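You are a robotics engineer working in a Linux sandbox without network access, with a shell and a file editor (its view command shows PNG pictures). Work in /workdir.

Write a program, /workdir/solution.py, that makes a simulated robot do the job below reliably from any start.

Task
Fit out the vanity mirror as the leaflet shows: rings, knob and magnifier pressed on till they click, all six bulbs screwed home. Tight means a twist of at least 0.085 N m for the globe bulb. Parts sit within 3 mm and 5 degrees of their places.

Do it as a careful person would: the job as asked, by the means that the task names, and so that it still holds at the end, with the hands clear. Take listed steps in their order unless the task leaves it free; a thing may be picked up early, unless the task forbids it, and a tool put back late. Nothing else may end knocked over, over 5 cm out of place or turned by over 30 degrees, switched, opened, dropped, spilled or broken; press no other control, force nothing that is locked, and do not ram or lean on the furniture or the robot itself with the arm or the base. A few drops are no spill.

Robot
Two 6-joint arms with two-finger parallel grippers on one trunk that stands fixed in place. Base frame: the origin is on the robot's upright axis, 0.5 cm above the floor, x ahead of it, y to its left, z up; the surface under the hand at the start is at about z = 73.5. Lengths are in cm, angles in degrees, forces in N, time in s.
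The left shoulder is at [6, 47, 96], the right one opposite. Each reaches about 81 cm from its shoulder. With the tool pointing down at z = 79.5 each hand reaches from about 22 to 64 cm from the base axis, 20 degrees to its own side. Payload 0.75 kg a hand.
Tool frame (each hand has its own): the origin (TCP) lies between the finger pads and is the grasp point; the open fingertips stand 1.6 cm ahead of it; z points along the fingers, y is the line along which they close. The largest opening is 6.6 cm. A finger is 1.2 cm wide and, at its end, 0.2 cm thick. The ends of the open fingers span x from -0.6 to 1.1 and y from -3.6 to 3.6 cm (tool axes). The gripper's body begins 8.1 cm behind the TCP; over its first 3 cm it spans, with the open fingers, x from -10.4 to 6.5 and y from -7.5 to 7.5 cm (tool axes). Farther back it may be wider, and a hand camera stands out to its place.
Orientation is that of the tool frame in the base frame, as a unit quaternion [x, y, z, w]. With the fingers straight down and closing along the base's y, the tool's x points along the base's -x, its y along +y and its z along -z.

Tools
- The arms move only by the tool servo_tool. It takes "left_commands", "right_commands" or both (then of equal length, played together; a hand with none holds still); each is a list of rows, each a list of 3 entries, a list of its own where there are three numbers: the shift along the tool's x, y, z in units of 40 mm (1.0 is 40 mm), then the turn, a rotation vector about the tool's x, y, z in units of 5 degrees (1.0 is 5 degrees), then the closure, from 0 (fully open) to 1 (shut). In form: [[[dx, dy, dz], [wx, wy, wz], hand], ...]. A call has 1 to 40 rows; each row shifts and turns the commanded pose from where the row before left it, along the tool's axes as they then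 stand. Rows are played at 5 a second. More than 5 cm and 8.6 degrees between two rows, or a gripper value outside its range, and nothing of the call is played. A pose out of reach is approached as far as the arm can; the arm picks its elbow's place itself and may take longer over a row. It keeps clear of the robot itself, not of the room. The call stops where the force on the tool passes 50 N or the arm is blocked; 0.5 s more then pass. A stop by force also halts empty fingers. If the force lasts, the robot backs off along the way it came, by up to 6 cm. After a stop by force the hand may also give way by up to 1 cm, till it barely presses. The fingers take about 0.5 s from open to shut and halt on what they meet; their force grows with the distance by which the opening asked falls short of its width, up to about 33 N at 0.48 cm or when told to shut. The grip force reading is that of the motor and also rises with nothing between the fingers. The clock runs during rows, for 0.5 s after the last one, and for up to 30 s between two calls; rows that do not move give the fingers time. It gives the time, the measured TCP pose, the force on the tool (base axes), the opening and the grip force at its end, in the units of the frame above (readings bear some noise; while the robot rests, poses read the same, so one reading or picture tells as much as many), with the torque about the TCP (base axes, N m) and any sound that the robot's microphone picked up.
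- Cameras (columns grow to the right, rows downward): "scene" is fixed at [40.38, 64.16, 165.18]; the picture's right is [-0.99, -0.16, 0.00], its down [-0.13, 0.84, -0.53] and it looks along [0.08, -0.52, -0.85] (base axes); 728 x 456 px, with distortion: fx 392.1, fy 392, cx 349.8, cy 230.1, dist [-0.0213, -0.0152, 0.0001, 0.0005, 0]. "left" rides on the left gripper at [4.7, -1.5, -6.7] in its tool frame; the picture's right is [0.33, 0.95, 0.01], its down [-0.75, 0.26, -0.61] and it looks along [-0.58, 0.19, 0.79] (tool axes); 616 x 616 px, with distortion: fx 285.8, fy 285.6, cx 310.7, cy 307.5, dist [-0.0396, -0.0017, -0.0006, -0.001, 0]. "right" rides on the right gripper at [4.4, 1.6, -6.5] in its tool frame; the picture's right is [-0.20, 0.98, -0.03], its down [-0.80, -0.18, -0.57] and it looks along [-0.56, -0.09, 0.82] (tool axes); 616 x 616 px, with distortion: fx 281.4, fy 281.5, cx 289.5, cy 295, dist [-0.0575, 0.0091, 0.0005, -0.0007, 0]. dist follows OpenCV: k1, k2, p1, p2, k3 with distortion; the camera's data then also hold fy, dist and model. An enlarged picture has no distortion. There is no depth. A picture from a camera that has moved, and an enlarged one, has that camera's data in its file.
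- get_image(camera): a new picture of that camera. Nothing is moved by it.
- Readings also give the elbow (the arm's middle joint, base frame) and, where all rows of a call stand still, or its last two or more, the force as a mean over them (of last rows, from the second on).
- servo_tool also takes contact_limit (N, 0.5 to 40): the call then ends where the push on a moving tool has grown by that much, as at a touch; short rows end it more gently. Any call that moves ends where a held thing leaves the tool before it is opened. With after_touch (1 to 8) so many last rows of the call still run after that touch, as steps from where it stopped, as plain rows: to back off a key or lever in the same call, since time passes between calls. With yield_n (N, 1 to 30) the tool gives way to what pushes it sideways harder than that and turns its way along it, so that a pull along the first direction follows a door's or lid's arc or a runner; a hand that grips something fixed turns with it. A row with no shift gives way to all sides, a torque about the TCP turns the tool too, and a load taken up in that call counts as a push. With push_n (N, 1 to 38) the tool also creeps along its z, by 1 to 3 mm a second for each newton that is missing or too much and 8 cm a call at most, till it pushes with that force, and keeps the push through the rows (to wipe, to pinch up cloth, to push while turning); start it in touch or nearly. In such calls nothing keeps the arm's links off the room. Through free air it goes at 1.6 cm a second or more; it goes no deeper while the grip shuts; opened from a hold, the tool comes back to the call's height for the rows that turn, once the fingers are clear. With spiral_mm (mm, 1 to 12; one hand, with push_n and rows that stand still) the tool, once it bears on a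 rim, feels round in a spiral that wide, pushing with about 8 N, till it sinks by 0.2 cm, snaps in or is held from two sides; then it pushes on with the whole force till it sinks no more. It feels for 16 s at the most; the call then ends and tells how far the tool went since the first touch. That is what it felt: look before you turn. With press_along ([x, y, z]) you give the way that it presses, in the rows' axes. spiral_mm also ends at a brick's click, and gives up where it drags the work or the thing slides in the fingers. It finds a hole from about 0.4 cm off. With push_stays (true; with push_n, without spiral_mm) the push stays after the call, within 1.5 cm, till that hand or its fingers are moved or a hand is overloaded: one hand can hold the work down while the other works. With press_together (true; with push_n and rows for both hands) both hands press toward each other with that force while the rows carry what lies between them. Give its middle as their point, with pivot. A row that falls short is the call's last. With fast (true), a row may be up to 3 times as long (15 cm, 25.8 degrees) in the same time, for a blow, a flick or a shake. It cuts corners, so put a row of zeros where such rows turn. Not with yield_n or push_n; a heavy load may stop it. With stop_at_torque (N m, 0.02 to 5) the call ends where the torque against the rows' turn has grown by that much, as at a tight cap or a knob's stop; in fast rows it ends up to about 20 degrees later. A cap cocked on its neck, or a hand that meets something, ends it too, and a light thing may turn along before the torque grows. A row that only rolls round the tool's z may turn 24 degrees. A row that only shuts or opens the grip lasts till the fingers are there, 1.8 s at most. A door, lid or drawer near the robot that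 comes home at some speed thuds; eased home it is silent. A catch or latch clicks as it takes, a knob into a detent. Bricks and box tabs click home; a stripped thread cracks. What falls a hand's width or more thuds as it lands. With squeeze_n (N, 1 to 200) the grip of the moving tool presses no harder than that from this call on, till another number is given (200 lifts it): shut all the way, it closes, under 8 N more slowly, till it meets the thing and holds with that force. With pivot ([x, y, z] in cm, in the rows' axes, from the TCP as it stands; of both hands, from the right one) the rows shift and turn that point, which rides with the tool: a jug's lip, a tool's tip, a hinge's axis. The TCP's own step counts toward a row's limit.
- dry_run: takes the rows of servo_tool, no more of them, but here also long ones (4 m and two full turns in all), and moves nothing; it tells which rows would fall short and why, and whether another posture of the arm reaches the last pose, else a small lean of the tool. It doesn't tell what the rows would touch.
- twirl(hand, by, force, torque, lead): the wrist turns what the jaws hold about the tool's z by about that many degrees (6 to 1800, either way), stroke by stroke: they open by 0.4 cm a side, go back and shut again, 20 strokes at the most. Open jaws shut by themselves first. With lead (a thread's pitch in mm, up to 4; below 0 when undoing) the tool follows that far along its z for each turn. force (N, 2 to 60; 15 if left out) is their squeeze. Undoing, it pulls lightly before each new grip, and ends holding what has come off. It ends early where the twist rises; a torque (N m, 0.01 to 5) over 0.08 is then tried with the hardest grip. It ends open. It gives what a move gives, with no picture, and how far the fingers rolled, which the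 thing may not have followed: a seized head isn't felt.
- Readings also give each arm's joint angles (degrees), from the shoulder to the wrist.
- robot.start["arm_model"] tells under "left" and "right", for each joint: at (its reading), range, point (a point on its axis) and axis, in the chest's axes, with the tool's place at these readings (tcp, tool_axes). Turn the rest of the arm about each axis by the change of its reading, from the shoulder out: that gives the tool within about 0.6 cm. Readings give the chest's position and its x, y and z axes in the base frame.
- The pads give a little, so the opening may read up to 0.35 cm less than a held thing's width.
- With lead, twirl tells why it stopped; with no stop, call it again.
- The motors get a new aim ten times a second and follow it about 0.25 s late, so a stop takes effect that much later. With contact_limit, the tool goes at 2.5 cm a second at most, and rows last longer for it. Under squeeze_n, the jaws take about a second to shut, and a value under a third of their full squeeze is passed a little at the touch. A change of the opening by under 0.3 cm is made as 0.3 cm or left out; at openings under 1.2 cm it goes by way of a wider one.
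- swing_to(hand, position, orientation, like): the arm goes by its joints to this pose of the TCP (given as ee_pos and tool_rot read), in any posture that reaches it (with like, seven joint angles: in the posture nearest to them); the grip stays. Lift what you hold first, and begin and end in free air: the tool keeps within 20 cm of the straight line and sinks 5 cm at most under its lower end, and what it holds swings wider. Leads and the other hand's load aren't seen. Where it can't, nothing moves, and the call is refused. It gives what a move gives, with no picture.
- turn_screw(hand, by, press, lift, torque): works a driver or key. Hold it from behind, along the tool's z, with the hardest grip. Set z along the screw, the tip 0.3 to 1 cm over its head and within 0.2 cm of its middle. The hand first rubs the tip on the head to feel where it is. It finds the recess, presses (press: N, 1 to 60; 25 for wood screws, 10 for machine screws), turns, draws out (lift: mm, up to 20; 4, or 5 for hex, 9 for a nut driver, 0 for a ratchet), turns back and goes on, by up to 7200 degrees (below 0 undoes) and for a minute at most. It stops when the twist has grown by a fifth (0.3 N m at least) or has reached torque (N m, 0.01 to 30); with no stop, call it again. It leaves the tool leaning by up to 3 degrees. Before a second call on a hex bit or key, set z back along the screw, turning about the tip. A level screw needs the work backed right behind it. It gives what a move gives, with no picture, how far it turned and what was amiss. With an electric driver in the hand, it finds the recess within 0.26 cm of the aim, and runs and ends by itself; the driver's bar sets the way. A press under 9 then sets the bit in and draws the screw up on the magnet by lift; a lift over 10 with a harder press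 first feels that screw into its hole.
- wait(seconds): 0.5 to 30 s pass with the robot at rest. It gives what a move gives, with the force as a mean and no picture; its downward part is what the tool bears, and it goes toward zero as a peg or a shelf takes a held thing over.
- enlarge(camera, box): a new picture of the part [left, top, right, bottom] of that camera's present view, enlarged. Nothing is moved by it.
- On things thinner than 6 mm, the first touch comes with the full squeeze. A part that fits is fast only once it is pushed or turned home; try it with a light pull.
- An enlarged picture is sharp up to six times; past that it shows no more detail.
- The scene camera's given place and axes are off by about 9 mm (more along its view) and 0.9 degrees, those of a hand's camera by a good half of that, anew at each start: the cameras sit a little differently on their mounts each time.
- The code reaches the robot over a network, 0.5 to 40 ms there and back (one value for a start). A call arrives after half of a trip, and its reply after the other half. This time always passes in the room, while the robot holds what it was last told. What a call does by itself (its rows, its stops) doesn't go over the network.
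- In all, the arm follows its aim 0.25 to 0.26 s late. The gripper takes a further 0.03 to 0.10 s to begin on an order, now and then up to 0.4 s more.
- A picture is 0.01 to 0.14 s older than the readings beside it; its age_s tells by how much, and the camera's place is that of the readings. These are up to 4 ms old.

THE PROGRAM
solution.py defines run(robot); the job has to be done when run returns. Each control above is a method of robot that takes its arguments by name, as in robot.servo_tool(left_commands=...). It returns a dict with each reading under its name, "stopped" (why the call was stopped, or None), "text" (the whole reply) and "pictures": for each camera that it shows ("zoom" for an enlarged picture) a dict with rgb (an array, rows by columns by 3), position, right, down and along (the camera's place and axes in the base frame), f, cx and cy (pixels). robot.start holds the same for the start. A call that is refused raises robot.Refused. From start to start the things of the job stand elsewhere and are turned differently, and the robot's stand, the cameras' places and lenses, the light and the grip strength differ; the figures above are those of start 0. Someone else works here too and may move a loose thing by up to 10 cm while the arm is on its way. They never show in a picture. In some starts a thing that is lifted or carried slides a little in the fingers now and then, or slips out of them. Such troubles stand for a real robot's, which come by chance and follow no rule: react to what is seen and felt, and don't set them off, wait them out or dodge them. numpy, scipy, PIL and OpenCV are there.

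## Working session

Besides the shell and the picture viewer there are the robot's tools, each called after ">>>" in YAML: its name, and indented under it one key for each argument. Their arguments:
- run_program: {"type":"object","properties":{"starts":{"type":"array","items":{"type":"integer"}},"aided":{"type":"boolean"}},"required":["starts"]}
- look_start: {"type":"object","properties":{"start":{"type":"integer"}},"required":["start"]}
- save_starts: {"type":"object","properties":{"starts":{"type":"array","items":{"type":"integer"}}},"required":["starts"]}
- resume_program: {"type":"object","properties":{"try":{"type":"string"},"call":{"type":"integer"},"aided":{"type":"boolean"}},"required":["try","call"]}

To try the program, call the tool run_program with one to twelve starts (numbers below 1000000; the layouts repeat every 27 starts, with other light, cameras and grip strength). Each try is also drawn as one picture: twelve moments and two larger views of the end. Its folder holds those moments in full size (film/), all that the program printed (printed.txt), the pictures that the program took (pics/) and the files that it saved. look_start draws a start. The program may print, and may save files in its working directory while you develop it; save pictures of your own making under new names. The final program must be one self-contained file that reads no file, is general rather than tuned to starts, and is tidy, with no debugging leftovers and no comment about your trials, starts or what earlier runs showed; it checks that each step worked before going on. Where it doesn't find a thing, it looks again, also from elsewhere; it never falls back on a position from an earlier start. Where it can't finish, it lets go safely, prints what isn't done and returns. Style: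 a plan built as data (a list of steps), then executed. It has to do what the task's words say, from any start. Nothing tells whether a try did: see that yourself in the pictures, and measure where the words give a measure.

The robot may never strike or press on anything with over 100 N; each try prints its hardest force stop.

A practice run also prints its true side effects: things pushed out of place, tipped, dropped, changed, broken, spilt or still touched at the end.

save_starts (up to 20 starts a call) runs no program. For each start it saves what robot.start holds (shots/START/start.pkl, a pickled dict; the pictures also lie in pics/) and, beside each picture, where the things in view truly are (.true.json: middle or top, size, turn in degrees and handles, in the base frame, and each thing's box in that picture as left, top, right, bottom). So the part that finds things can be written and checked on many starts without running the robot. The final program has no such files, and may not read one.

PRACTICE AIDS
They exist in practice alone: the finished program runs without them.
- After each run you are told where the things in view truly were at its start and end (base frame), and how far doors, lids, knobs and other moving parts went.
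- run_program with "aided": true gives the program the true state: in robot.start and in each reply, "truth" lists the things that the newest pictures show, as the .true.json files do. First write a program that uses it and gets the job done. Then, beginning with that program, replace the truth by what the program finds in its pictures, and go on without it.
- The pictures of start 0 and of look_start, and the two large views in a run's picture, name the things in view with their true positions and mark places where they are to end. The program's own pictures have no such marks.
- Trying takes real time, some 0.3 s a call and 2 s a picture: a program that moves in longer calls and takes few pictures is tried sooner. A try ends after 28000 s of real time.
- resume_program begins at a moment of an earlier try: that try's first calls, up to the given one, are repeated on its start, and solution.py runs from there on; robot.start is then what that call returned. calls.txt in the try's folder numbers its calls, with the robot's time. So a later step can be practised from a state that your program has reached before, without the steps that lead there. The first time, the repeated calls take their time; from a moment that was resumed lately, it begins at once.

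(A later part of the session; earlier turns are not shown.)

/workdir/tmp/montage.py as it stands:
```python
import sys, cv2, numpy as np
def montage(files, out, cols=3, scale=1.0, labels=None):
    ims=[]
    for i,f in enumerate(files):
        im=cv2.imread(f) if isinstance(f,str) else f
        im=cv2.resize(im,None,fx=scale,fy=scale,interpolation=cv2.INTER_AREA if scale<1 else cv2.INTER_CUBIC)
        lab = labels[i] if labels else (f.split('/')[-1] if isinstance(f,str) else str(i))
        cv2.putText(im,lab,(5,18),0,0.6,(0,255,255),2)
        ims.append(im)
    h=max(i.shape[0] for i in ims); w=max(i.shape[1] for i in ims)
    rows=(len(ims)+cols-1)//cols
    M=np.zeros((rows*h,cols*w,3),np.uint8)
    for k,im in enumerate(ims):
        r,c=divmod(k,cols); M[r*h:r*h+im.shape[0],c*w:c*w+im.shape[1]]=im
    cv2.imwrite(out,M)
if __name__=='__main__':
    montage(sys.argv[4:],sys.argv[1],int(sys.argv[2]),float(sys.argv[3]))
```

View /workdir/runs/049_start389/film.png

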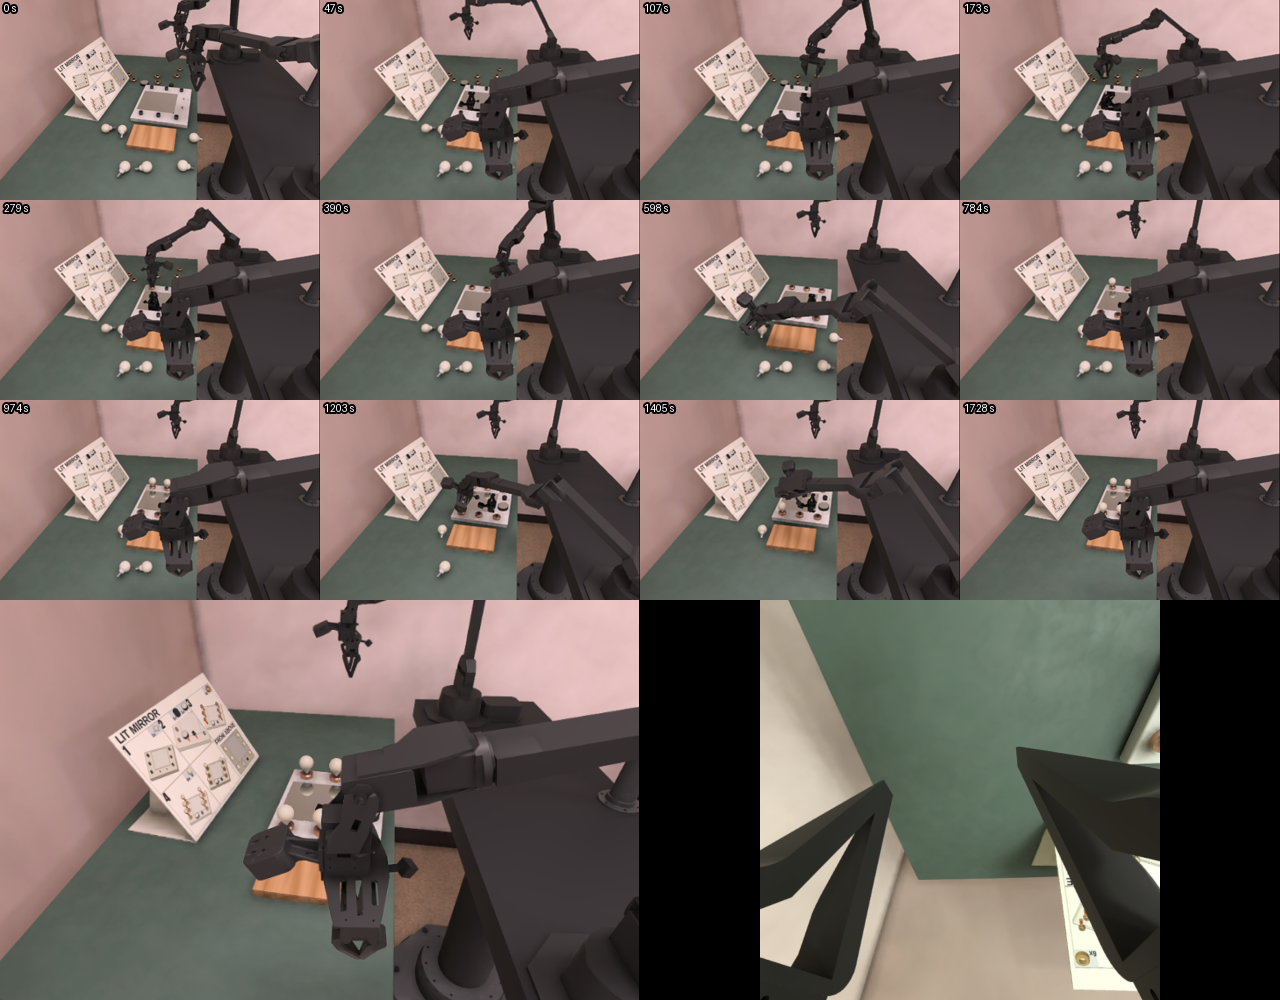

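```bash
cd /workdir && cat > tmp/last.py <<'E'
import sys,glob
sys.path.insert(0,'/workdir/tmp')
from montage import montage
files=[];labels=[]
for r in sys.argv[1:]:
    p=sorted(glob.glob(f'/workdir/runs/{r}/pics/*.png'),key=lambda f:int(f.split('/')[-1].split('_')[0]))
    files.append(p[-1]);labels.append(r+' '+p[-1].split('/')[-1])
montage(files,'/workdir/tmp/last.png',3,0.8,labels)
E
python tmp/last.py 049_start389 049_start394 049_start391 049_start392 049_start395 049_start396; ls runs/049_start389/pics | tail -5; tail -12 runs/049_start389/calls.txt | cut -c1-200
```

```text
977_left.png
985_left.json
985_left.png
988_left.json
988_left.png
968 1714.0 s servo_tool
969 1716.1 s servo_tool
970 1716.9 s swing_to
971 1718.0 s servo_tool
972 1718.0 s get_image
973 1719.2 s servo_tool
974 1722.8 s servo_tool
975 1723.5 s swing_to
976 1724.8 s servo_tool
977 1726.0 s servo_tool
978 1727.1 s servo_tool
979 1728.2 s servo_tool
```

View /workdir/tmp/last.png

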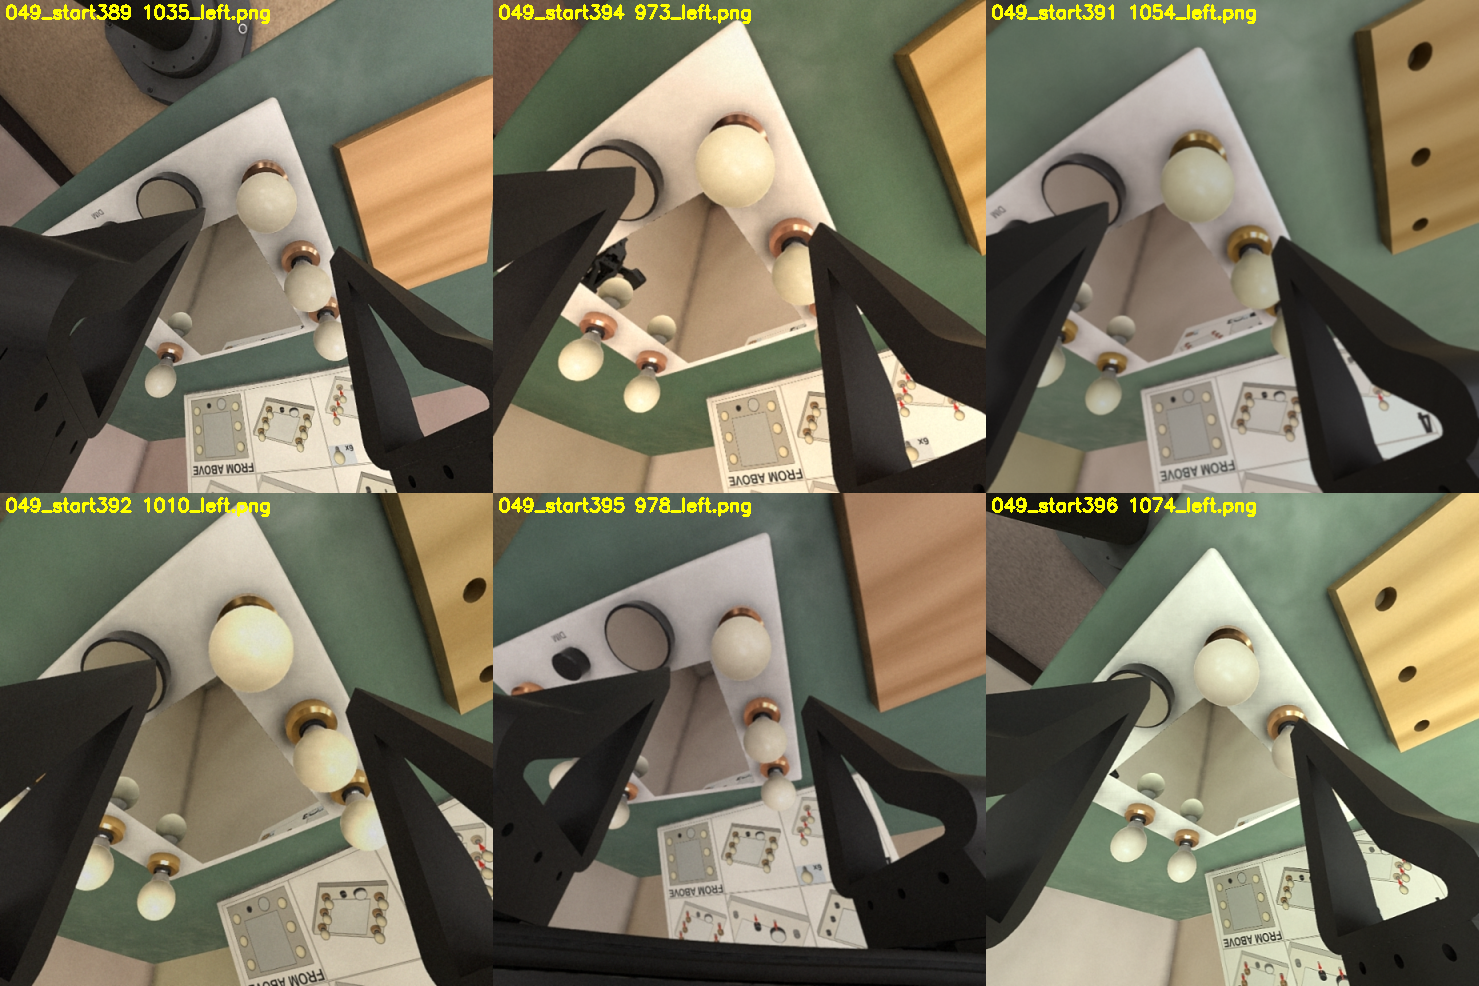

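```bash
cd /workdir && cat src/e_arm.py src/h_routes.py
```

```text
# ---------------------------------------------------------------- arms

LOWEST = np.array([-170.0, -100.0, 25.0, -160.0, 10.0, -171.0])
HIGHEST = np.array([170.0, 70.0, 150.0, 160.0, 121.0, 171.0])
EASY_MARGINS, SPARE_MARGINS = np.array([[10.0, 3.0, 12.0, 30.0, 25.0, 12.0], [4.0, 4.0, 13.0, 10.0, 7.0, 8.0]])
TUCKED, FOLDED, HOME, STRETCHED = np.array([[0.0, -15.0, 120.0, 0.0, 100.0, 0.0], [0.0, -15.0, 120.0, 0.0, 77.0, 0.0],
                                            [0.0, 2.0, 103.0, 0.0, 75.0, 0.0], [0.0, 35.0, 54.0, 0.0, 91.0, 0.0]])
WAIST, TWIST = np.eye(6)[[0, 5]]


def refined(hand, q, tool, turn_spread):
    """Joint readings made finer by a reading of the tool's pose."""
    weights = 1.0 / np.square([0.01] * 3 + [turn_spread] * 3)
    slopes, stiffness = jacobian(hand, q), np.eye(6) / 0.04 ** 2
    pull = slopes.T * weights
    return q + np.linalg.solve(pull @ slopes + stiffness, pull @ forward(hand, q).step_to(tool))


def closure_for(opening):
    return float(np.clip(1.0 - opening / FULL_OPENING, 0.0, 1.0))


def camera_pose(picture):
    left, _, right = np.linalg.svd(np.array([picture["right"], picture["down"], picture["along"]], float).T)
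    return Pose(left @ right, np.array(picture["position"], float))


class Arm:
    """One arm, led along paths of joint angles. A soft joint trails its command by its friction, so each
    joint's command leads it by as much as it has been found to need in that direction."""

    STIFFNESS = np.array([4.0, 4.5, 4.0, 2.0, 2.5, 0.3])
    USUAL_LEADS = np.array([[0.15, -0.2, 0.0, 0.2, 0.2, 0.1], [-0.15, -2.2, -0.65, -0.2, -0.35, -0.1]])
    NEGLIGIBLE = np.array([0.015, 0.015, 0.025, 0.05, 0.05, 0.1])

    def __init__(self, robot, hand, calibration):
        self.robot, self.hand, self.calibration = robot, hand, calibration
        self.closure, self.clicked, self.palette, self.load, self.shunned = 0.0, False, None, None, []
        self.stops_in_a_row = 0
        self.read(robot.start)
        self.q = np.delete(robot.start["arm_model"][hand]["at"], 2).astype(float)
        self.command, self.way, self.leads = self.q.copy(), -np.ones(6), self.USUAL_LEADS.copy()
        self.given_mount = forward(hand, self.q).inverse() @ camera_pose(robot.start["pictures"][hand])
        self.mount = self.given_mount

    def read(self, reply):
        def reading(name):
            return np.array(reply[f"{self.hand}_{name}"], float)

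        tool = Pose(Rotation.from_quat(reading("tool_rot")).as_matrix(), reading("ee_pos"))
        self.q = refined(self.hand, np.delete(reading("joint angles"), 2), tool, 0.05)
        self.force = reading("mean force" if f"{self.hand}_mean force" in reply else "wrist_force")
        self.torque, self.opening = reading("torque"), float(reading("grip_width"))
        self.stopped = reply.get("stopped")
        self.stops_in_a_row = self.stops_in_a_row + 1 if self.stopped else 0
        self.listen(reply)

    def listen(self, reply):
        self.clicked |= any(sound in str(reply.get("heard")) for sound in ("snap", "click"))

    @property
    def pose(self):
        return self.calibration.tool(self.hand, self.q)

    @property
    def at_home(self):
        return bool(np.abs(self.q - HOME).max() < 6.0)

    def carried(self):
        """The load, which is kept in the tool's frame, as it stands in the room."""
        return self.load and replace(self.load, pose=self.pose @ self.load.pose)

    def strain(self, poses):
        """How near the arm is at each of these true tool poses to its limits, or to a posture in which something
        went wrong; infinite beyond the limits."""
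        q = self.calibration.joints(self.hand, poses)
        room = np.minimum(q - LOWEST, HIGHEST - q)
        cost = 3.0 * np.sum(ramp(room, EASY_MARGINS, 0.0) ** 2, axis=-1) + (q[..., 3] / 110.0) ** 2
        for posture in self.shunned:
            cost += 4.0 * ramp(np.linalg.norm(q - posture, axis=-1), 70.0, 0.0)
        return np.where(np.all(room >= 0.0, axis=-1), cost, np.inf)

    def reaches(self, pose):
        q = self.calibration.joints(self.hand, pose)
        return bool(np.all((q > LOWEST - SPARE_MARGINS) & (q < HIGHEST + SPARE_MARGINS)))

    def joints(self, pose):
        """The joint readings for a true tool pose."""
        if not self.reaches(pose):
            raise Trouble(f"the {self.hand} arm cannot reach that far")
        return self.calibration.joints(self.hand, pose)

    def jump(self, goal):
        """Swings to these joint readings by the robot's own means, which also makes its command known."""
        tool = forward(self.hand, goal)
        self.read(self.robot.swing_to(hand=self.hand, position=list(tool.p), like=list(np.insert(goal, 2, 0.0)),
                                      orientation=list(Rotation.from_matrix(tool.R).as_quat())))
        self.command = np.array(goal, float)

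    def play(self, rows, command, **options):
        """Plays rows that end at this command, unless they are stopped."""
        self.read(self.robot.servo_tool(**{f"{self.hand}_commands": rows}, **options))
        self.command = self.q.copy() if self.stopped else command

    def send(self, commands, **options):
        """Plays commanded joint angles, one row for each; a step too long for a row is split."""
        rows, ends, before = [], [], self.command
        for command in commands:
            step = forward(self.hand, before).step_to(forward(self.hand, command))
            pieces = int(max(norm(step[:3]) / 4.5, norm(step[3:]) / 7.8)) + 1
            for end in segment(before, command, pieces + 1)[1:]:
                shift = forward(self.hand, before).inverse() @ forward(self.hand, end)
                rows.append([list(shift.p / 4.0), list(turn_of(shift.R) / 5.0), self.closure])
                ends.append(end)
                before = end
        for first in range(0, len(rows), 40):
            self.play(rows[first:first + 40], ends[first:first + 40][-1], **options)
            if self.stopped:
                return False
        return True

    def lead(self):
        return np.where(self.way > 0.0, self.leads[0], self.leads[1])

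    def follow(self, path, free=True, **options):
        """Moves through these joint readings and tells whether it got through unstopped. On short ways
        through free air it learns the leads."""
        start, reached, command, commands = self.q, self.q, self.command, []
        for q in path:
            moving = (np.abs(q - reached) > self.NEGLIGIBLE) | (self.way * (q - reached) > 0.0) & (reached != start)
            self.way = np.where(moving, np.sign(q - reached), self.way)
            reached = np.where(moving, q, reached)
            command = np.where(moving, reached + self.lead(), command)
            commands.append(command)
        if not self.send(commands, **options):
            return False
        if free and len(path) < 10:
            slid = (self.way * (self.q - start) > 0.3) & (self.way == [[1.0], [-1.0]])
            self.leads += 0.17 * slid * (self.command - self.q - self.lead())
        return True

    def move(self, path):
        """Follows a path through free air."""
        if not self.follow(path):
            raise Trouble(f"the {self.hand} arm was stopped: {self.stopped}")

    def arc(self, start, goal):
        """The joint readings along the even way between two postures."""
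        length = norm(forward(self.hand, goal).p - forward(self.hand, start).p)
        return list(segment(start, goal, int(max(length / 3.2, np.abs(goal - start).max() / 6.0)) + 2)[1:])

    def swing(self, goal):
        self.move(self.arc(self.q, goal) + [goal])

    def line(self, goal, pace):
        """The joint readings along the straight way to a pose, easing out at the end."""
        start = self.pose
        step = start.step_to(goal)
        count = int(max(norm(step[:3]) / pace, norm(step[3:]) / 5.0)) + 1
        shares = np.r_[np.arange(1, count) / count, 1.0 - 0.5 / count, 1.0 - 0.2 / count, 1.0, 1.0]
        return [self.joints(start.nudged(share * step)) for share in shares]

    def glide(self, goal, pace=1.5):
        self.move(self.line(goal, pace))

    def settle(self, goal):
        """Comes straight down to a pose, and aims beyond it where friction keeps the hand too high or aside."""
        beyond = np.zeros(3)
        for _ in range(3):
            self.follow(self.line(goal.shifted(beyond), 1.0), free=False)
            off = self.pose.p - goal.p
            beyond = np.clip(beyond - 0.8 * off, -0.8, 0.8)
            if off[2] < 0.28 and norm(flat(off)) < 0.45 or self.stopped or not self.reaches(goal.shifted(beyond)):
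                break

    def centre(self, posture):
        """Brings the open hand back to its place in a posture if it has sprung aside or up, or sagged far."""
        for _ in range(3):
            way_back = (posture - self.q) * (1.0 - TWIST)
            off = self.pose.p - self.calibration.tool(self.hand, self.q + way_back).p
            if norm(flat(off)) > 0.35 or not -0.8 < off[2] < 0.4:
                self.follow([self.q + share * way_back for share in (0.5, 0.8, 1.0, 1.0)])

    def raised(self, pose, by):
        """The pose lifted by as much of this as the arm can."""
        lifts = np.linspace(0.0, by, 12)
        return pose.shifted(Z * max([0.0] + [h for h in lifts if np.isfinite(self.strain(pose.shifted(Z * h)))]))

    def rise(self, by):
        self.glide(self.raised(self.pose, by), 2.0)

    def back_off(self, by):
        """Rises from a touch."""
        self.follow(self.line(self.raised(self.pose, by), 1.5), free=False)

    def grip(self, opening, squeeze=200):
        self.closure = closure_for(opening)
        self.send([self.command] * (3 if squeeze == 200 else 6), squeeze_n=squeeze)

    def open_to(self, opening):
        """Opens the fingers; if they are caught in a ring, they are drawn out of it first."""
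        self.grip(opening)
        if self.opening < 2.2 < opening - 1.0:
            self.grip(0.0)
            self.back_off(4.0)
            self.grip(opening)

    def roll(self, angle, opening, squeeze):
        """Sets the fingers and then rolls about the tool's z. Tells whether it got through unstopped."""
        count, waits = int(abs(angle) / 22.0) + 1, 5 * (closure_for(opening) != self.closure)
        self.closure = closure_for(opening)
        steps = [0.0] * waits + [angle / count] * count + [0.0]
        self.play([[[0.0, 0.0, 0.0], [0.0, 0.0, step / 5.0], self.closure] for step in steps],
                  self.command + TWIST * SIDE[self.hand] * angle, squeeze_n=squeeze)
        return not self.stopped

    def feel_round(self):
        """Bears down and feels round in a spiral till what the fingers hold sinks into place."""
        rows = [[[0.0, 0.0, 0.0], [0.0, 0.0, 0.0], self.closure]] * 3
        self.play(rows, self.command, push_n=8, spiral_mm=3, press_along=list(-self.pose.R[2]))
        if not self.stopped:
            self.jump(self.q)

    def bear_down(self, point, force):
        """The change of the command that adds this force at a point which rests on something."""
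        _, points, axes = links(self.hand, self.q)
        return np.cross(axes, point - points) @ force / 100.0 / self.STIFFNESS

    def look(self):
        reply = self.robot.get_image(camera=self.hand)
        self.listen(reply)
        picture = reply["pictures"][self.hand]
        self.q = refined(self.hand, self.q, camera_pose(picture) @ self.given_mount.inverse(), 0.02)
        view = HandView(picture, self)
        view.place()
        return view

    def find_mount(self, views):
        """Learns from the open fingers' outline how the camera truly sits on the hand."""
        view, tool = copy.copy(views[0]), upright(np.zeros(3))
        view.image = np.max([other.image for other in views], axis=0)
        view.pose, view.covered = self.given_mount, np.zeros_like(view.covered)
        start = best_shift(view, open_fingers, tool, view.pose.R.T[:2], 1.3, 3.0, np.arange(-1.8, 1.9, 0.3))
        fit = fit_pose(view, open_fingers, tool, spread([0.6] * 3, [0.3] * 3), (12, 8, 5, 3, 2), start)
        self.mount = fit.pose.inverse() @ self.given_mount
        return fit.support


class HandView(View):
    """A picture from a hand's camera, which can be placed anew when more is known of the arm."""

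    def __init__(self, picture, arm):
        super().__init__(picture)
        self.arm, self.q, self.opening = arm, arm.q, arm.opening

    def place(self):
        tool = self.arm.calibration.tool(self.arm.hand, self.q)
        self.pose = tool @ self.arm.mount
        self.covered[:] = 0
        cover_fingers(self, tool, self.opening)


# ---------------------------------------------------------------- choosing holds and routes

LEANS, LONG_LEANS, YAWS = (0, 10, 20, 30, 38, 45, 52), tuple(range(24, 61, 4)), np.arange(0.0, 360.0, 15.0)
TIP_CORNERS = np.array([[-0.095, 0.0, TIP_AHEAD], [0.945, 0.0, TIP_AHEAD]])
ON_THE_GLASS = np.transpose(combinations((-3.5, 0.0, 3.5), (-1.5, 3.0, 7.5), (0.0,)))
RELAY_PRICE, DETOUR_PRICE, FARTHEST_REACH = 6.0, 40.0, 76.0
# How much nearer to the fingertips a part is taken, how much room is kept over other things, and the price.
BOLDNESS = [(0.0, 0.2, 0.0), (0.5, 0.2, 2.5), (0.9, 0.2, 4.5), (0.7, -0.1, 7.0), (0.9, -0.4, 9.0)]


@dataclass
class Move:
    """An arm takes a part by `hold`, its tool pose in the part's frame, to a seat or to the pose `relay`."""
    cost: float
    arm: Arm
    part: Part
    hold: Pose
    relay: Pose = None


def anchored(rotations, own_point, position):
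    """The tool poses with these rotations that have a point of their own at this position."""
    return Pose(rotations, position - (rotations @ own_point[..., None])[..., 0])


def hovering(tools):
    return tools.shifted(1.5 * Z - 3.5 * tools.R[..., 2])


def lean_of(tools):
    return np.degrees(np.arccos(np.clip(-tools.R[..., 2, 2], -1.0, 1.0)))


def holds_on(kind, pose, towards=YAWS, stretch=0.0):
    """The tool poses that grip a part which lies like this, in the part's frame. With `stretch` they take it
    that much nearer to the fingertips and lean more."""
    leans = LONG_LEANS if stretch else LEANS
    if kind is BULB:
        rotations = leaning(pose.p, *combinations(towards, leans, range(0, 360, 10 if stretch else 20))).R
        holds = pose.inverse() @ anchored(rotations, np.array([0.35, 0.0, 0.3 + stretch]), pose.p)
        return holds[np.abs(holds.R[:, 2, 1]) < 0.7 + 0.16 * stretch * (holds.R[:, 2, 2] < 0.3)]
    towards, leans = combinations(towards, (-30, -15) + leans)
    holds = anchored(leaning(pose.p, towards, leans).R, [0.42, 0.0, 1.2] + 0.004 * leans[:, None] * X, np.zeros(3))
    return holds.shifted(Z * ((0.2 + 0.3 * stretch) * kind.height - holds(TIP_CORNERS)[..., 2:].min(1)))


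def efforts(arm, tools, opening, terrain):
    """How awkward it is to come down to each of these tool poses; infinite where it can't be done."""
    leans = lean_of(tools)
    costs = np.where(leans < 66.0, arm.strain(tools) + (leans / 35.0) ** 2 + 6.0 * ramp(leans, 45.0, 66.0) ** 2, np.inf)
    for more in (lambda poses: 0.3 * arm.strain(poses.shifted(6.0 * Z)), lambda poses: terrain.cramp(poses, opening),
                 lambda poses: 0.5 * terrain.cramp(hovering(poses), FULL_OPENING),
                 lambda poses: 0.05 * arm.strain(hovering(poses))):
        usable = np.isfinite(costs)
        costs[usable] += more(tools[usable])
    return costs


def some_usable(holds, costs, count):
    """The cheapest of the holds, and others spread evenly over all that are usable."""
    order = np.argsort(costs)[:np.isfinite(costs).sum()]
    chosen = order[np.unique((np.linspace(0.0, 0.999, count) ** 2 * len(order)).astype(int))] if len(order) else order
    return holds[chosen], costs[chosen]


class Router:
    """Finds the easiest way to bring a part to a step's seat: straight, or by laying it down once between."""

    def __init__(self, bench, step):
        self.bench, self.kind, self.terrain = bench, step.kind, bench.terrain()
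        self.seats = upright(bench.mirror(step.seat) + Z * step.kind.resting, YAWS)

    def seating(self, arm, holds, slack=0.0):
        """The effort of seating the part by each hold, for each yaw. A bulb's base has to face the camera,
        and there should be room to turn it on."""
        base = -holds.R[:, 2]
        fitting = (base[:, 0] > 0.55 - slack) & (np.abs(base[:, 1]) < 0.35 + slack) | (self.kind is not BULB)
        costs, tools = np.full((len(base), len(YAWS)), np.inf), self.seats @ holds[fitting][:, None]
        blindness = self.bench.blindness(arm, tools.shifted(3.0 * Z))
        costs[fitting] = efforts(arm, tools, self.kind.opening, self.terrain) + blindness
        return np.clip(np.roll(costs, 1, axis=1) - 1.5, costs, costs + 2.5) if self.kind is BULB else costs

    def seating_rotation(self, arm):
        """The tool's rotation in which the arm seats most easily what it carries."""
        hold = arm.load.pose.inverse()
        costs = self.seating(arm, hold[None], slack=0.15)[0]
        if not np.isfinite(costs).any():
            raise Trouble(f"the {self.kind.name} sits badly in the fingers")
        return (self.seats[costs.argmin()] @ hold).R

    def lying_at(self, place):
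        position, yaws = place + Z * self.kind.lying, YAWS[::2]
        return bulb_at(position, yaws, LYING_TILT) if self.kind is BULB else upright(position, yaws)

    def free_places(self):
        bench = self.bench
        bare = (self.terrain.layers[::2, ::2, 0] < bench.table + 0.1) & (bench.on_table > 0)
        free = cv2.erode(np.uint8(bare), disc(6.5 / CELL))[::6, ::6] > 0
        places = [place for place in chart_points(bench.table)[::6, ::6][free]
                  if 25.0 < min(radius(hand, place) for hand in SIDE) < 58.0]
        return places[::len(places) // 24 + 1] + [place for place in bench.mirror(ON_THE_GLASS)
                                                  if all(norm(flat(part.pose.p - place)) > 9.0 for part in bench.loose)]

    def picks_of(self, part, plan=None):
        """For each arm that can take the part, usable holds and their efforts. Where there are few, bolder
        ones are added."""
        picks = []
        for arm in self.bench.arms:
            outwards = outward(arm.hand, part.pose.p) + np.arange(-60.0, 61.0, 4.0)
            for stretch, headroom, price in BOLDNESS * (radius(arm.hand, part.pose.p) < FARTHEST_REACH):
                holds = holds_on(self.kind, part.pose, outwards if stretch else YAWS, stretch)
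                costs = price + efforts(arm, part.pose @ holds, self.kind.opening, self.bench.terrain(part, plan, headroom))
                usable = np.isfinite(costs)
                picks += [(arm, part, holds[usable], costs[usable])] * bool(usable.any())
                if usable.sum() > (20 if self.kind is BULB else 0):
                    break
        return picks

    def best_move(self):
        """Parts that lie at the seat, or that the finished mirror would wall in, are taken first."""
        parts = [part for part in self.bench.loose if part.kind is self.kind]
        finished = [replace(step, placed=True, done=True) for step in self.bench.plan]
        walled_in = [part for part in parts if all(costs.min() > 9.0 for *_, costs in self.picks_of(part, finished))]
        at_seat = [part for part in parts if norm(flat(part.pose.p - self.seats.p[0])) < 2.0 * self.kind.radius + 1.0]
        for some in (at_seat, walled_in, parts):
            moves = [move for move in self.moves(some) if move.cost < (np.inf if some is parts else DETOUR_PRICE)]
            if moves:
                return min(moves, key=lambda move: move.cost)
        raise Trouble(f"no {self.kind.name} lies where it can be taken")

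    def moves(self, parts):
        picks, moves = [pick for part in parts for pick in self.picks_of(part)], []
        for arm, part, holds, costs in picks:
            costs = costs + self.seating(arm, holds).min(1)
            moves.append(Move(costs.min(), arm, part, holds[costs.argmin()]))
        if picks and min(move.cost for move in moves) > RELAY_PRICE + 3.0:
            onward = self.onward()
            for arm, part, holds, costs in sorted(picks, key=lambda pick: pick[3].min())[:4]:
                moves += self.relays(arm, part, *some_usable(holds, costs, 100), onward)
        return moves

    def onward(self):
        """For each free place, the ways in which the part can lie there and the effort from there to its seat."""
        holds, onward = holds_on(self.kind, self.lying_at(np.zeros(3))[0]), []
        usable = [(arm, *some_usable(holds, self.seating(arm, holds).min(1), 120)) for arm in self.bench.arms]
        if not any(len(seating) for _, _, seating in usable):
            raise Trouble(f"the {self.kind.name}'s place is out of reach")
        for place in self.free_places():
            poses = self.lying_at(place)
            costs = np.full(len(poses.p), DETOUR_PRICE + 0.3 * norm(place - self.seats.p[0]))
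            for arm, own, seating in usable:
                picking = efforts(arm, poses[:, None] @ own, self.kind.opening, self.terrain)
                costs = np.minimum(costs, np.min(picking + seating, axis=1, initial=np.inf))
            onward.append((poses, costs))
        return onward

    def relays(self, arm, part, holds, picking, onward):
        moves = []
        for poses, rest in onward:
            costs = picking + efforts(arm, poses[:, None] @ holds, self.kind.opening, self.terrain) + rest[:, None]
            lie, hold = np.unravel_index(costs.argmin(), costs.shape)
            moves.append(Move(costs.min() + RELAY_PRICE, arm, part, holds[hold], poses[lie]))
        return moves

    def resting_place(self, arm):
        """The pose in which the arm can lay down most easily what it carries; where that has slid far in the
        fingers, a little higher or tilted."""
        hold, spins = arm.load.pose.inverse(), upright(np.zeros(3), YAWS[::2])
        lies = [self.lying_at(place)[:, None] @ spins for place in self.free_places()]
        for lift, tilt in ((0.0, 0.0), (0.5, 0.0), (0.5, 20.0), (0.5, -20.0), (1.2, 0.0), (1.2, 40.0), (1.2, -40.0)):
            poses = [lie.shifted(Z * lift) @ Pose(turn(hold.R[:, 1] * tilt), np.zeros(3)) for lie in lies]
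            costs = np.array([efforts(arm, pose @ hold, self.kind.opening, self.terrain) for pose in poses])
            if np.isfinite(costs).any():
                place, *lie = np.unravel_index(costs.argmin(), costs.shape)
                return poses[place][tuple(lie)]
        raise Trouble(f"there is no room to lay the {self.kind.name} down")
```

```bash
cd /workdir && cat src/g_bench.py; python - <<'E'
import pickle
s=pickle.load(open('/workdir/shots/0/start.pkl','rb'))
m=s['arm_model']['right']
print([(j['range']) for j in m['joints']] if 'joints' in m else m)
E
```

```text
# ---------------------------------------------------------------- the bench

PLATFORM = np.transpose(combinations((-20.0, 19.5), (-62.0, 62.0), (83.5,)))
RACK_TOP = np.transpose(combinations((-6.3, 6.3), (-9.8, 9.8), (2.1,)))
# The leaflet's frame lies in the middle of its front foot; it leans back along x.
LEAFLET_LAYERS = [np.transpose(combinations((0.365 * (top - 2.0) - 0.8, 21.0), (-22.0, 22.0), (top,)))
                  for top in np.arange(2.0, 29.0, 2.0)]
SWEEP = [posture + WAIST * waist for posture, waists in
         ((TUCKED, (45, -10)), (FOLDED, (0, 30, 60)), (STRETCHED, (60, 45, 30, 15, 0))) for waist in waists]
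OTHER_VIEWPOINTS = np.array([[0, 0, 0, 0, 0, 0], [7, -6, 8, 0, 0, 25], [-8, 4, -6, 0, -6, -25]])


@dataclass(eq=False)
class Part:
    kind: Kind
    pose: Pose

    def solids(self):
        if self.kind is not BULB:
            return [self.pose(self.kind.body)]
        return [self.pose.p + circle(radius, height, 24) for radius, height in ((2.0, 0.9), (1.75, 1.5), (1.3, 2.0))]

    def base(self, girth=1.0):
        return [self.pose(points * [girth, girth, 1.0]) for points in (NECK, THREAD) if self.kind is BULB]

    def outside(self):
        return [self.pose(self.kind.body)] + self.base()


@dataclass(eq=False)
class Step:
    """One part to be fitted: `placed` once it is on its peg or socket, `askew` if it has to come off again,
    `done` once it is fast."""
    kind: Kind
    seat: np.ndarray
    placed: bool = False
    done: bool = False
    askew: bool = False


def cells_of(points, cell=CELL):
    return np.round((np.asarray(points)[..., :2] - CHART_CORNER) / cell).astype(np.int32)


def paint(chart, points, value, cell=CELL):
    """Fills the convex outline of these points in a chart."""
    cv2.fillConvexPoly(chart, cv2.convexHull(cells_of(points, cell)[:, ::-1].copy()), float(value))


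def disc(radius):
    return cv2.getStructuringElement(cv2.MORPH_ELLIPSE, (2 * round(radius) + 1,) * 2)


class Terrain:
    """The height of everything on the table, widened by each of some margins."""

    FINE, MARGINS, PRICES = CELL / 2.0, (0.25, 0.75, 1.25, 2.0), (np.inf, 6.0, 2.0, 0.7)

    def __init__(self, table, solids):
        heights = np.full(2 * np.array(CHART_SIZE), table, np.float32)
        for points in sorted(solids, key=lambda points: points[:, 2].max()):
            paint(heights, points, points[:, 2].max(), self.FINE)
        self.layers = np.dstack([cv2.dilate(heights, disc(margin / self.FINE)) for margin in self.MARGINS])

    def gaps(self, points):
        """How far each point is above each layer."""
        cells = np.clip(cells_of(points, self.FINE), 0, np.array(self.layers.shape[:2]) - 1)
        return points[..., 2:] - self.layers[cells[..., 0], cells[..., 1]]

    def cramp(self, tools, opening):
        """A price for how near the gripper comes to things at each tool pose; infinite if it would touch."""
        near = np.any(self.gaps(tools(finger_points(opening))) < 0.0, axis=-2)
        near |= np.any(self.gaps(tools(GRIPPER_BODY)) < self.MARGINS, axis=-2)
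        return np.where(near, self.PRICES, 0.0).max(-1)

    def hazard(self, way):
        """A price for how near to things a body passes, given its points at each stage of its way."""
        return np.sum(np.maximum(1.5 - self.gaps(way).min(1), 0.0) @ [10.0, 3.0, 1.0, 0.5])


class Bench:
    """The two arms and what they have seen of the table."""

    def __init__(self, robot):
        self.calibration = Calibration()
        self.arms = [Arm(robot, hand, self.calibration) for hand in SIDE]
        self.plan, self.loose, self.missed, self.setbacks = [], [], [], 0
        self.rack = self.leaflet = self.on_table = None

    @property
    def mirror(self):
        return self.calibration.mirror()

    @property
    def table(self):
        return self.mirror.p[2] - PLATE_HEIGHT

    @property
    def clicked(self):
        return any(arm.clicked for arm in self.arms)

    def mounted(self, plan=None):
        return [Part(step.kind, self.mirror @ upright(step.seat + Z * self.height_of(step)))
                for step in plan or self.plan if step.placed]

    @staticmethod
    def height_of(step):
        return SCREWED_HOME if step.kind is BULB and step.done else step.kind.resting

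    def terrain(self, without=None, plan=None, headroom=0.2):
        """The terrain as it is, or with another plan. Of the part `without`, which is to be gripped, only the
        core of a bulb's base counts."""
        things = [self.mirror(SOCKET_BODY + socket) for socket in SOCKETS]
        things += [self.mirror(peg + circle(0.5, PEG_HEIGHT)) for peg in (THIN_PEG, THICK_PEG)]
        for part in self.loose + self.mounted(plan):
            things += part.base(0.6) if part is without else part.base() + part.solids()
        things += [self.rack(RACK_TOP)] if self.rack else []
        things += [self.leaflet(layer) for layer in LEAFLET_LAYERS] if self.leaflet else []
        return Terrain(self.table, [PLATFORM, self.mirror(PLATE_TOP)] + [points + Z * headroom for points in things])

    def terrain_before(self, step):
        return self.terrain(plan=[other for other in self.plan if other is not step])

    def supports(self):
        """A chart of the heights on which a part can lie."""
        heights = np.full(CHART_SIZE, self.table)
        for points in ([self.rack(RACK_TOP)] if self.rack else []) + [self.mirror(PLATE_TOP)]:
            paint(heights, points, points[0, 2])
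        return heights

    # ------------------------------------------------------------ following the mirror

    def mirror_contours(self, view, pose):
        contours = plate_contours(view, pose)
        placed = [step for step in self.plan if step.placed]
        for socket in SOCKETS:
            if not any(step.seat is socket for step in placed):
                contours += outline(view, pose, SOCKET_BODY + socket, BLUE)
        for step in placed:
            if step.kind is RING:
                contours += outline(view, pose, RING_BODY + step.seat, ANY_CHANGE, 0.6)
            elif step.kind is not BULB:
                contours += outline(view, pose, step.kind.body + step.seat, BLUE)
        return contours

    def hide(self, view, held=None):
        """Places a view and marks in it what stands in front of the mirror."""
        view.place()
        for part in self.loose + self.mounted():
            if part.kind is BULB:
                view.cover(part.pose(GLOBE), 4)
                view.cover(part.pose(np.r_[NECK, THREAD]) if part in self.loose else part.pose(NECK))
        if held is not None:
            for points in held.outside():
                view.cover(points, 6)

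    def follow_mirror(self, view, held=None):
        """Fits the mirror to a view, searching ever more widely, and learns from it. Tells whether it was found."""
        self.hide(view, held)
        expected, shape = self.mirror, self.mirror_contours
        doubt = self.calibration.expectation(view.arm.hand, view.q)
        deviation = math.sqrt(doubt[0, 0] + doubt[1, 1])
        loose = 9.0 * doubt + spread(1.0, 1.0, 0.0, 0.0, 0.0, 4.0)
        start = best_shift(view, shape, expected, [X, Y], np.clip(3.0 * deviation, 0.3, 2.5))
        fit = fit_pose(view, shape, expected, 9.0 * doubt, (8, 6, 4, 3, 2, 2), start)
        if fit.support < 0.75:
            starts = [best_shift(view, shape, expected @ upright(np.zeros(3), yaw), [X, Y], 2.0, 3.0) for yaw in (0, -3, 3)]
            fits = [fit_pose(view, shape, expected, loose, (18, 14, 10, 8, 6, 4, 3, 2, 2), start) for start in starts]
            fit = max([fit] + fits, key=lambda other: other.support * (other.matches > 80) + 0.1 * (other is fit))
        if fit.support < 0.6:
            fit = search_mirror(view, shape, expected.p[2], loose)
            fit.support *= fit.matches > 220
        if fit.support < 0.6 or fit.matches < 25:
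            return False
        miss = expected.step_to(fit.pose)
        self.calibration.loosen_mirror(2.0 * max(norm(miss[:2]) - 3.0 * deviation, 0.0),
                                       2.0 * max(abs(miss[5]) - 3.0 * math.sqrt(doubt[5, 5]), 0.0))
        self.calibration.learn(view.arm.hand, view.q, fit)
        view.place()
        return True

    def faces_mirror(self, view):
        return look_up(view, self.mirror(box_points((-13.0, 13.0), (-11.0, 11.0), (0.0, 0.0))), 55.0)[1].mean() > 0.5

    def blindness(self, arm, tools):
        """A price for how few of the mirror's corners and sockets the camera faces at each of these tool poses."""
        cameras = tools @ arm.mount
        rays = (self.mirror(np.r_[PLATE_TOP, GLASS_CORNERS, SOCKETS]) - cameras.p[..., None, :]) @ cameras.R
        return 2.0 * ramp(np.sum(np.abs(rays[..., :2]).max(-1) < 0.9 * rays[..., 2], axis=-1), 8.0, 1.0)

    # ------------------------------------------------------------ looking over the table

    def sweep(self, arm):
        views = []
        for posture in SWEEP:
            arm.swing(posture + OTHER_VIEWPOINTS[max(self.setbacks - 1, 0) % len(OTHER_VIEWPOINTS)])
            views.append(arm.look())
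        arm.swing(HOME)
        return views

    def get_to_know(self):
        """Finds the mirror, calibrates each arm on it and takes stock of the table."""
        views = []
        for arm in self.arms:
            arm.jump(HOME)
        for arm in self.arms:
            own = self.sweep(arm)
            if arm.find_mount(own) < 0.5:
                raise Trouble(f"the {arm.hand} camera does not show its fingers")
            for view in own:
                view.place()
            arm.palette = Palette(own)
            views += own
        self.find_mirror(views)
        for arm in self.arms:
            for back, height, lean, roll in ((14.0, 13.0, 0.0, 50.0), (14.0, 13.0, 0.0, -50.0), (8.0, 12.0, 30.0, 0.0)):
                toward = outward(arm.hand, self.mirror.p)
                pose = leaning(upright(self.mirror.p, toward)([-back, 0.0, height]), toward, lean, roll)
                if np.isfinite(arm.strain(pose)):
                    arm.swing(arm.joints(pose))
                    self.follow_mirror(arm.look())
            arm.swing(HOME)
        self.take_stock(views)

    def find_mirror(self, views):
        height, fits = USUAL_TABLE + PLATE_HEIGHT, []
        for view in views:
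            view.place()
            fits.append(search_mirror(view, self.mirror_contours, height, spread([1.5] * 3, [4.0] * 3)))
        merits = [fit.matches * (fit.support > 0.7) for fit in fits]
        if max(merits) < 180:
            raise Trouble("the mirror is nowhere to be seen")
        best = fits[np.argmax(merits)].pose
        self.calibration.place_mirror(upright([*best.p[:2], height], heading(best.R[:, 0])), [3.0, 3.0, 0.8, 6.0])
        for k in np.argsort(merits)[::-1]:
            if merits[k] >= 180:
                self.follow_mirror(views[k])

    def survey(self):
        """Looks over the whole table again, starting with both arms at home."""
        self.loose, views = [], [view for arm in self.arms for view in self.sweep(arm)]
        self.calibration.loosen_mirror(0.3, 1.0)
        for view in views:
            if self.faces_mirror(view):
                self.follow_mirror(view)
        self.take_stock(views)

    def take_stock(self, views):
        """Finds the table's outline, the leaflet, the rack and the parts that are not yet fast."""
        self.loose = []
        for view in views:
            self.hide(view)
        for arm in self.arms:
            frame = self.mirror(np.concatenate([segment([x, -12.5, 0.0], [x, 12.5, 0.0], 20) for x in (-14.2, 14.2)]))
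            whites = colours_at([view for view in views if view.arm is arm], frame)
            arm.palette.white = np.median(whites, axis=0) if len(whites) > 10 else arm.palette.white
        self.rack, green = self.find_rack(views), chart_of(views, self.table, greenish) > 0.3
        _, labels, stats, _ = cv2.connectedComponentsWithStats(cv2.morphologyEx(np.uint8(green), cv2.MORPH_OPEN, disc(2)))
        large = 1 + np.flatnonzero(stats[1:, cv2.CC_STAT_AREA] > 600)
        self.on_table = np.zeros(CHART_SIZE, np.uint8)
        paint(self.on_table, np.r_[CHART[np.isin(labels, large)], self.mirror(PLATE_TOP)[:, :2]], 1)
        self.leaflet = self.find_leaflet(views)
        for step in self.plan:
            step.placed = step.done or self.sits_on_seat(step, views)
            if step.placed and step.askew:
                step.placed = False
                self.loose.append(Part(step.kind, self.mirror @ upright(step.seat + 0.5 * Z)))
                self.missed.append(self.loose[-1])
        searched = cv2.dilate(self.on_table, disc(2))
        for points in [self.mirror(seat + circle(2.0, 0.0)) for seat in SOCKETS] + [p.solids()[0] for p in self.mounted()]:
            paint(searched, points, 0)
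        for view in views:
            self.hide(view)
            if self.leaflet:
                view.cover(self.leaflet(np.r_[LEAFLET_LAYERS[0] * [1, 1, 0] + X, LEAFLET_LAYERS[-1][:2]]))
        self.find_parts(views, searched > 0)

    def find_rack(self, views):
        place, match = best_place(chart_of(views, self.table + 2.1, golden), RACK_PATCHES, range(0, 180, 2), self.table)
        return place if match > 0.5 else None

    def find_leaflet(self, views):
        for view in views:
            view.cover(self.mirror(np.r_[PLATE_TOP, PLATE_TOP - Z * PLATE_HEIGHT]), 5)
        chart = -chart_of(views, self.table, greenish) * cv2.erode(self.on_table, disc(3))
        place, match = best_place(chart, LEAFLET_PATCHES, range(-40, 41, 2), self.table)
        return place if match > 0.3 else None

    def sits_on_seat(self, step, views):
        for view in views:
            view.place()
        kind, marks = step.kind, []
        pose = self.mirror @ upright(step.seat + Z * (kind.resting - 0.4 * (kind is BULB)))
        shape = globe_contours if kind is BULB else kind.contours
        for view in nearest_views(views, pose.p)[:3]:
            if kind is RING:
                tones = view.arm.palette.tones(look_up(view, pose(circle(1.75, 1.1)))[0])
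                marks.append(0.8 * np.mean(golden(*tones) + 1.0 - whitish(*tones)))
            else:
                start = best_shift(view, shape, pose, [Z, np.zeros(3)], 0.5, 1.0)
                marks.append(fit_pose(view, shape, start, spread([0.15] * 3, [0.1] * 3), (3, 2, 2)).support)
        return np.mean(marks) > (0.5 if step.placed else 0.62) if marks else step.placed

    def misses_at(self, kind, position):
        return sum(part.kind is kind and norm(part.pose.p - position) < 1.5 for part in self.missed)

    def find_parts(self, views, searched):
        """Takes the likeliest place of any kind of part that is still wanted, again and again. The more
        setbacks there were, the fainter a sign will do, but not where a close look has twice shown nothing."""
        leniency = 1.0 - 0.1 * max(self.setbacks - 2, 0)
        wanted = {kind: count - sum(part.kind is kind for part in self.loose + self.mounted()) for kind, count in PARTS}
        supports = self.supports()
        evidence = {kind: evidence_of(kind, views, supports, searched) * np.where(supports > self.table, 0.8, 1.0)
                    for kind in wanted if wanted[kind]}
        while any(wanted.values()):
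            kind = max((kind for kind in wanted if wanted[kind]), key=lambda kind: evidence[kind].max())
            cell = np.unravel_index(evidence[kind].argmax(), CHART_SIZE)
            if evidence[kind][cell] < 0.35 * leniency:
                break
            pose = upright(np.r_[CHART[cell], supports[cell] + kind.lying])
            clearness = evidence[kind][cell] * distinctness(kind, nearest_views(views, pose.p), pose)
            if clearness < kind.distinctness * leniency ** 2 or self.misses_at(kind, pose.p) > 1:
                paint(evidence[kind], pose(circle(1.5, 0.0)), 0.0)
                continue
            self.loose.append(Part(kind, self.lie_of_bulb(views, pose.p) if kind is BULB else pose))
            wanted[kind] -= 1
            for other, chart in evidence.items():
                paint(chart, pose(circle(0.85 * (kind.radius + other.radius), 0.0)), 0.0)

    def support_under(self, points):
        cells = np.clip(cells_of(points), 0, np.array(CHART_SIZE) - 1)
        return self.supports()[cells[..., 0], cells[..., 1]]

    def lie_of_bulb(self, views, position, before=None):
        """The pose of a bulb whose globe is about here, by where the nearest views show its base."""
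        views = nearest_views(views, position)
        if before is None:
            position = globe_centre(views, globe_centre(views, position))
        floor = self.support_under(position)
        if self.table < floor < self.mirror.p[2] and position[2] - floor > 2.55:
            return upright(position)
        poses = bulb_at(position, *combinations(range(0, 360, 8), (30.0, 54.0, LYING_TILT, 102.0)))
        threads = poses(THREAD[::6])
        scores = -0.1 * ramp(np.abs((threads[..., 2] - self.support_under(threads)).min(1) - 0.3), 0.5, 1.2)
        if before is not None:
            scores += 0.25 * (poses.R[:, :, 2] @ before.R[:, 2] > 0.97)
        for view in views:
            centre = fit_pose(view, globe_contours, upright(position), spread([0.3] * 3, [0.1] * 3), (5, 3, 2)).pose.p
            scores += base_scores(view, poses.shifted(centre - position)) / len(views)
        return poses[scores.argmax()]
{'at': [53.34, 23.81, 0.0, 66.92, 0.01, 90.09, 53.29], 'range': [[-175.0, 175.0], [-104.0, 70.0], [0.0, 0.0], [2.0, 178.0], [-175.0, 175.0], [-105.0, 126.0], [-175.0, 175.0]], 'point': [[6.0, -47.0, -4.81], [6.0, -47.0, 0.0], [6.0, -47.0, 0.0], [16.48, -32.91, 25.04], [28.42, -16.87, 24.79], [34.39, -8.85, 24.66], [34.3, -8.97, 14.19]], 'axis': [[0.0, 0.0, 1.0], [-0.8022, 0.597, 0.0], [0.0, 0.0, 0.0], [-0.8022, 0.597, 0.0], [0.597, 0.8022, -0.0127], [-0.8022, 0.597, 0.0002], [-0.0087, -0.0113, -0.9999]], 'slides': [False, False, False, False, False, False, False], 'tcp': [34.23, -9.07, 4.69], 'tool_axes': [[-1.0, -0.0001, 0.0079], [-0.0002, 0.9999, -0.0113], [-0.0079, -0.0113, -0.9999]]}
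```

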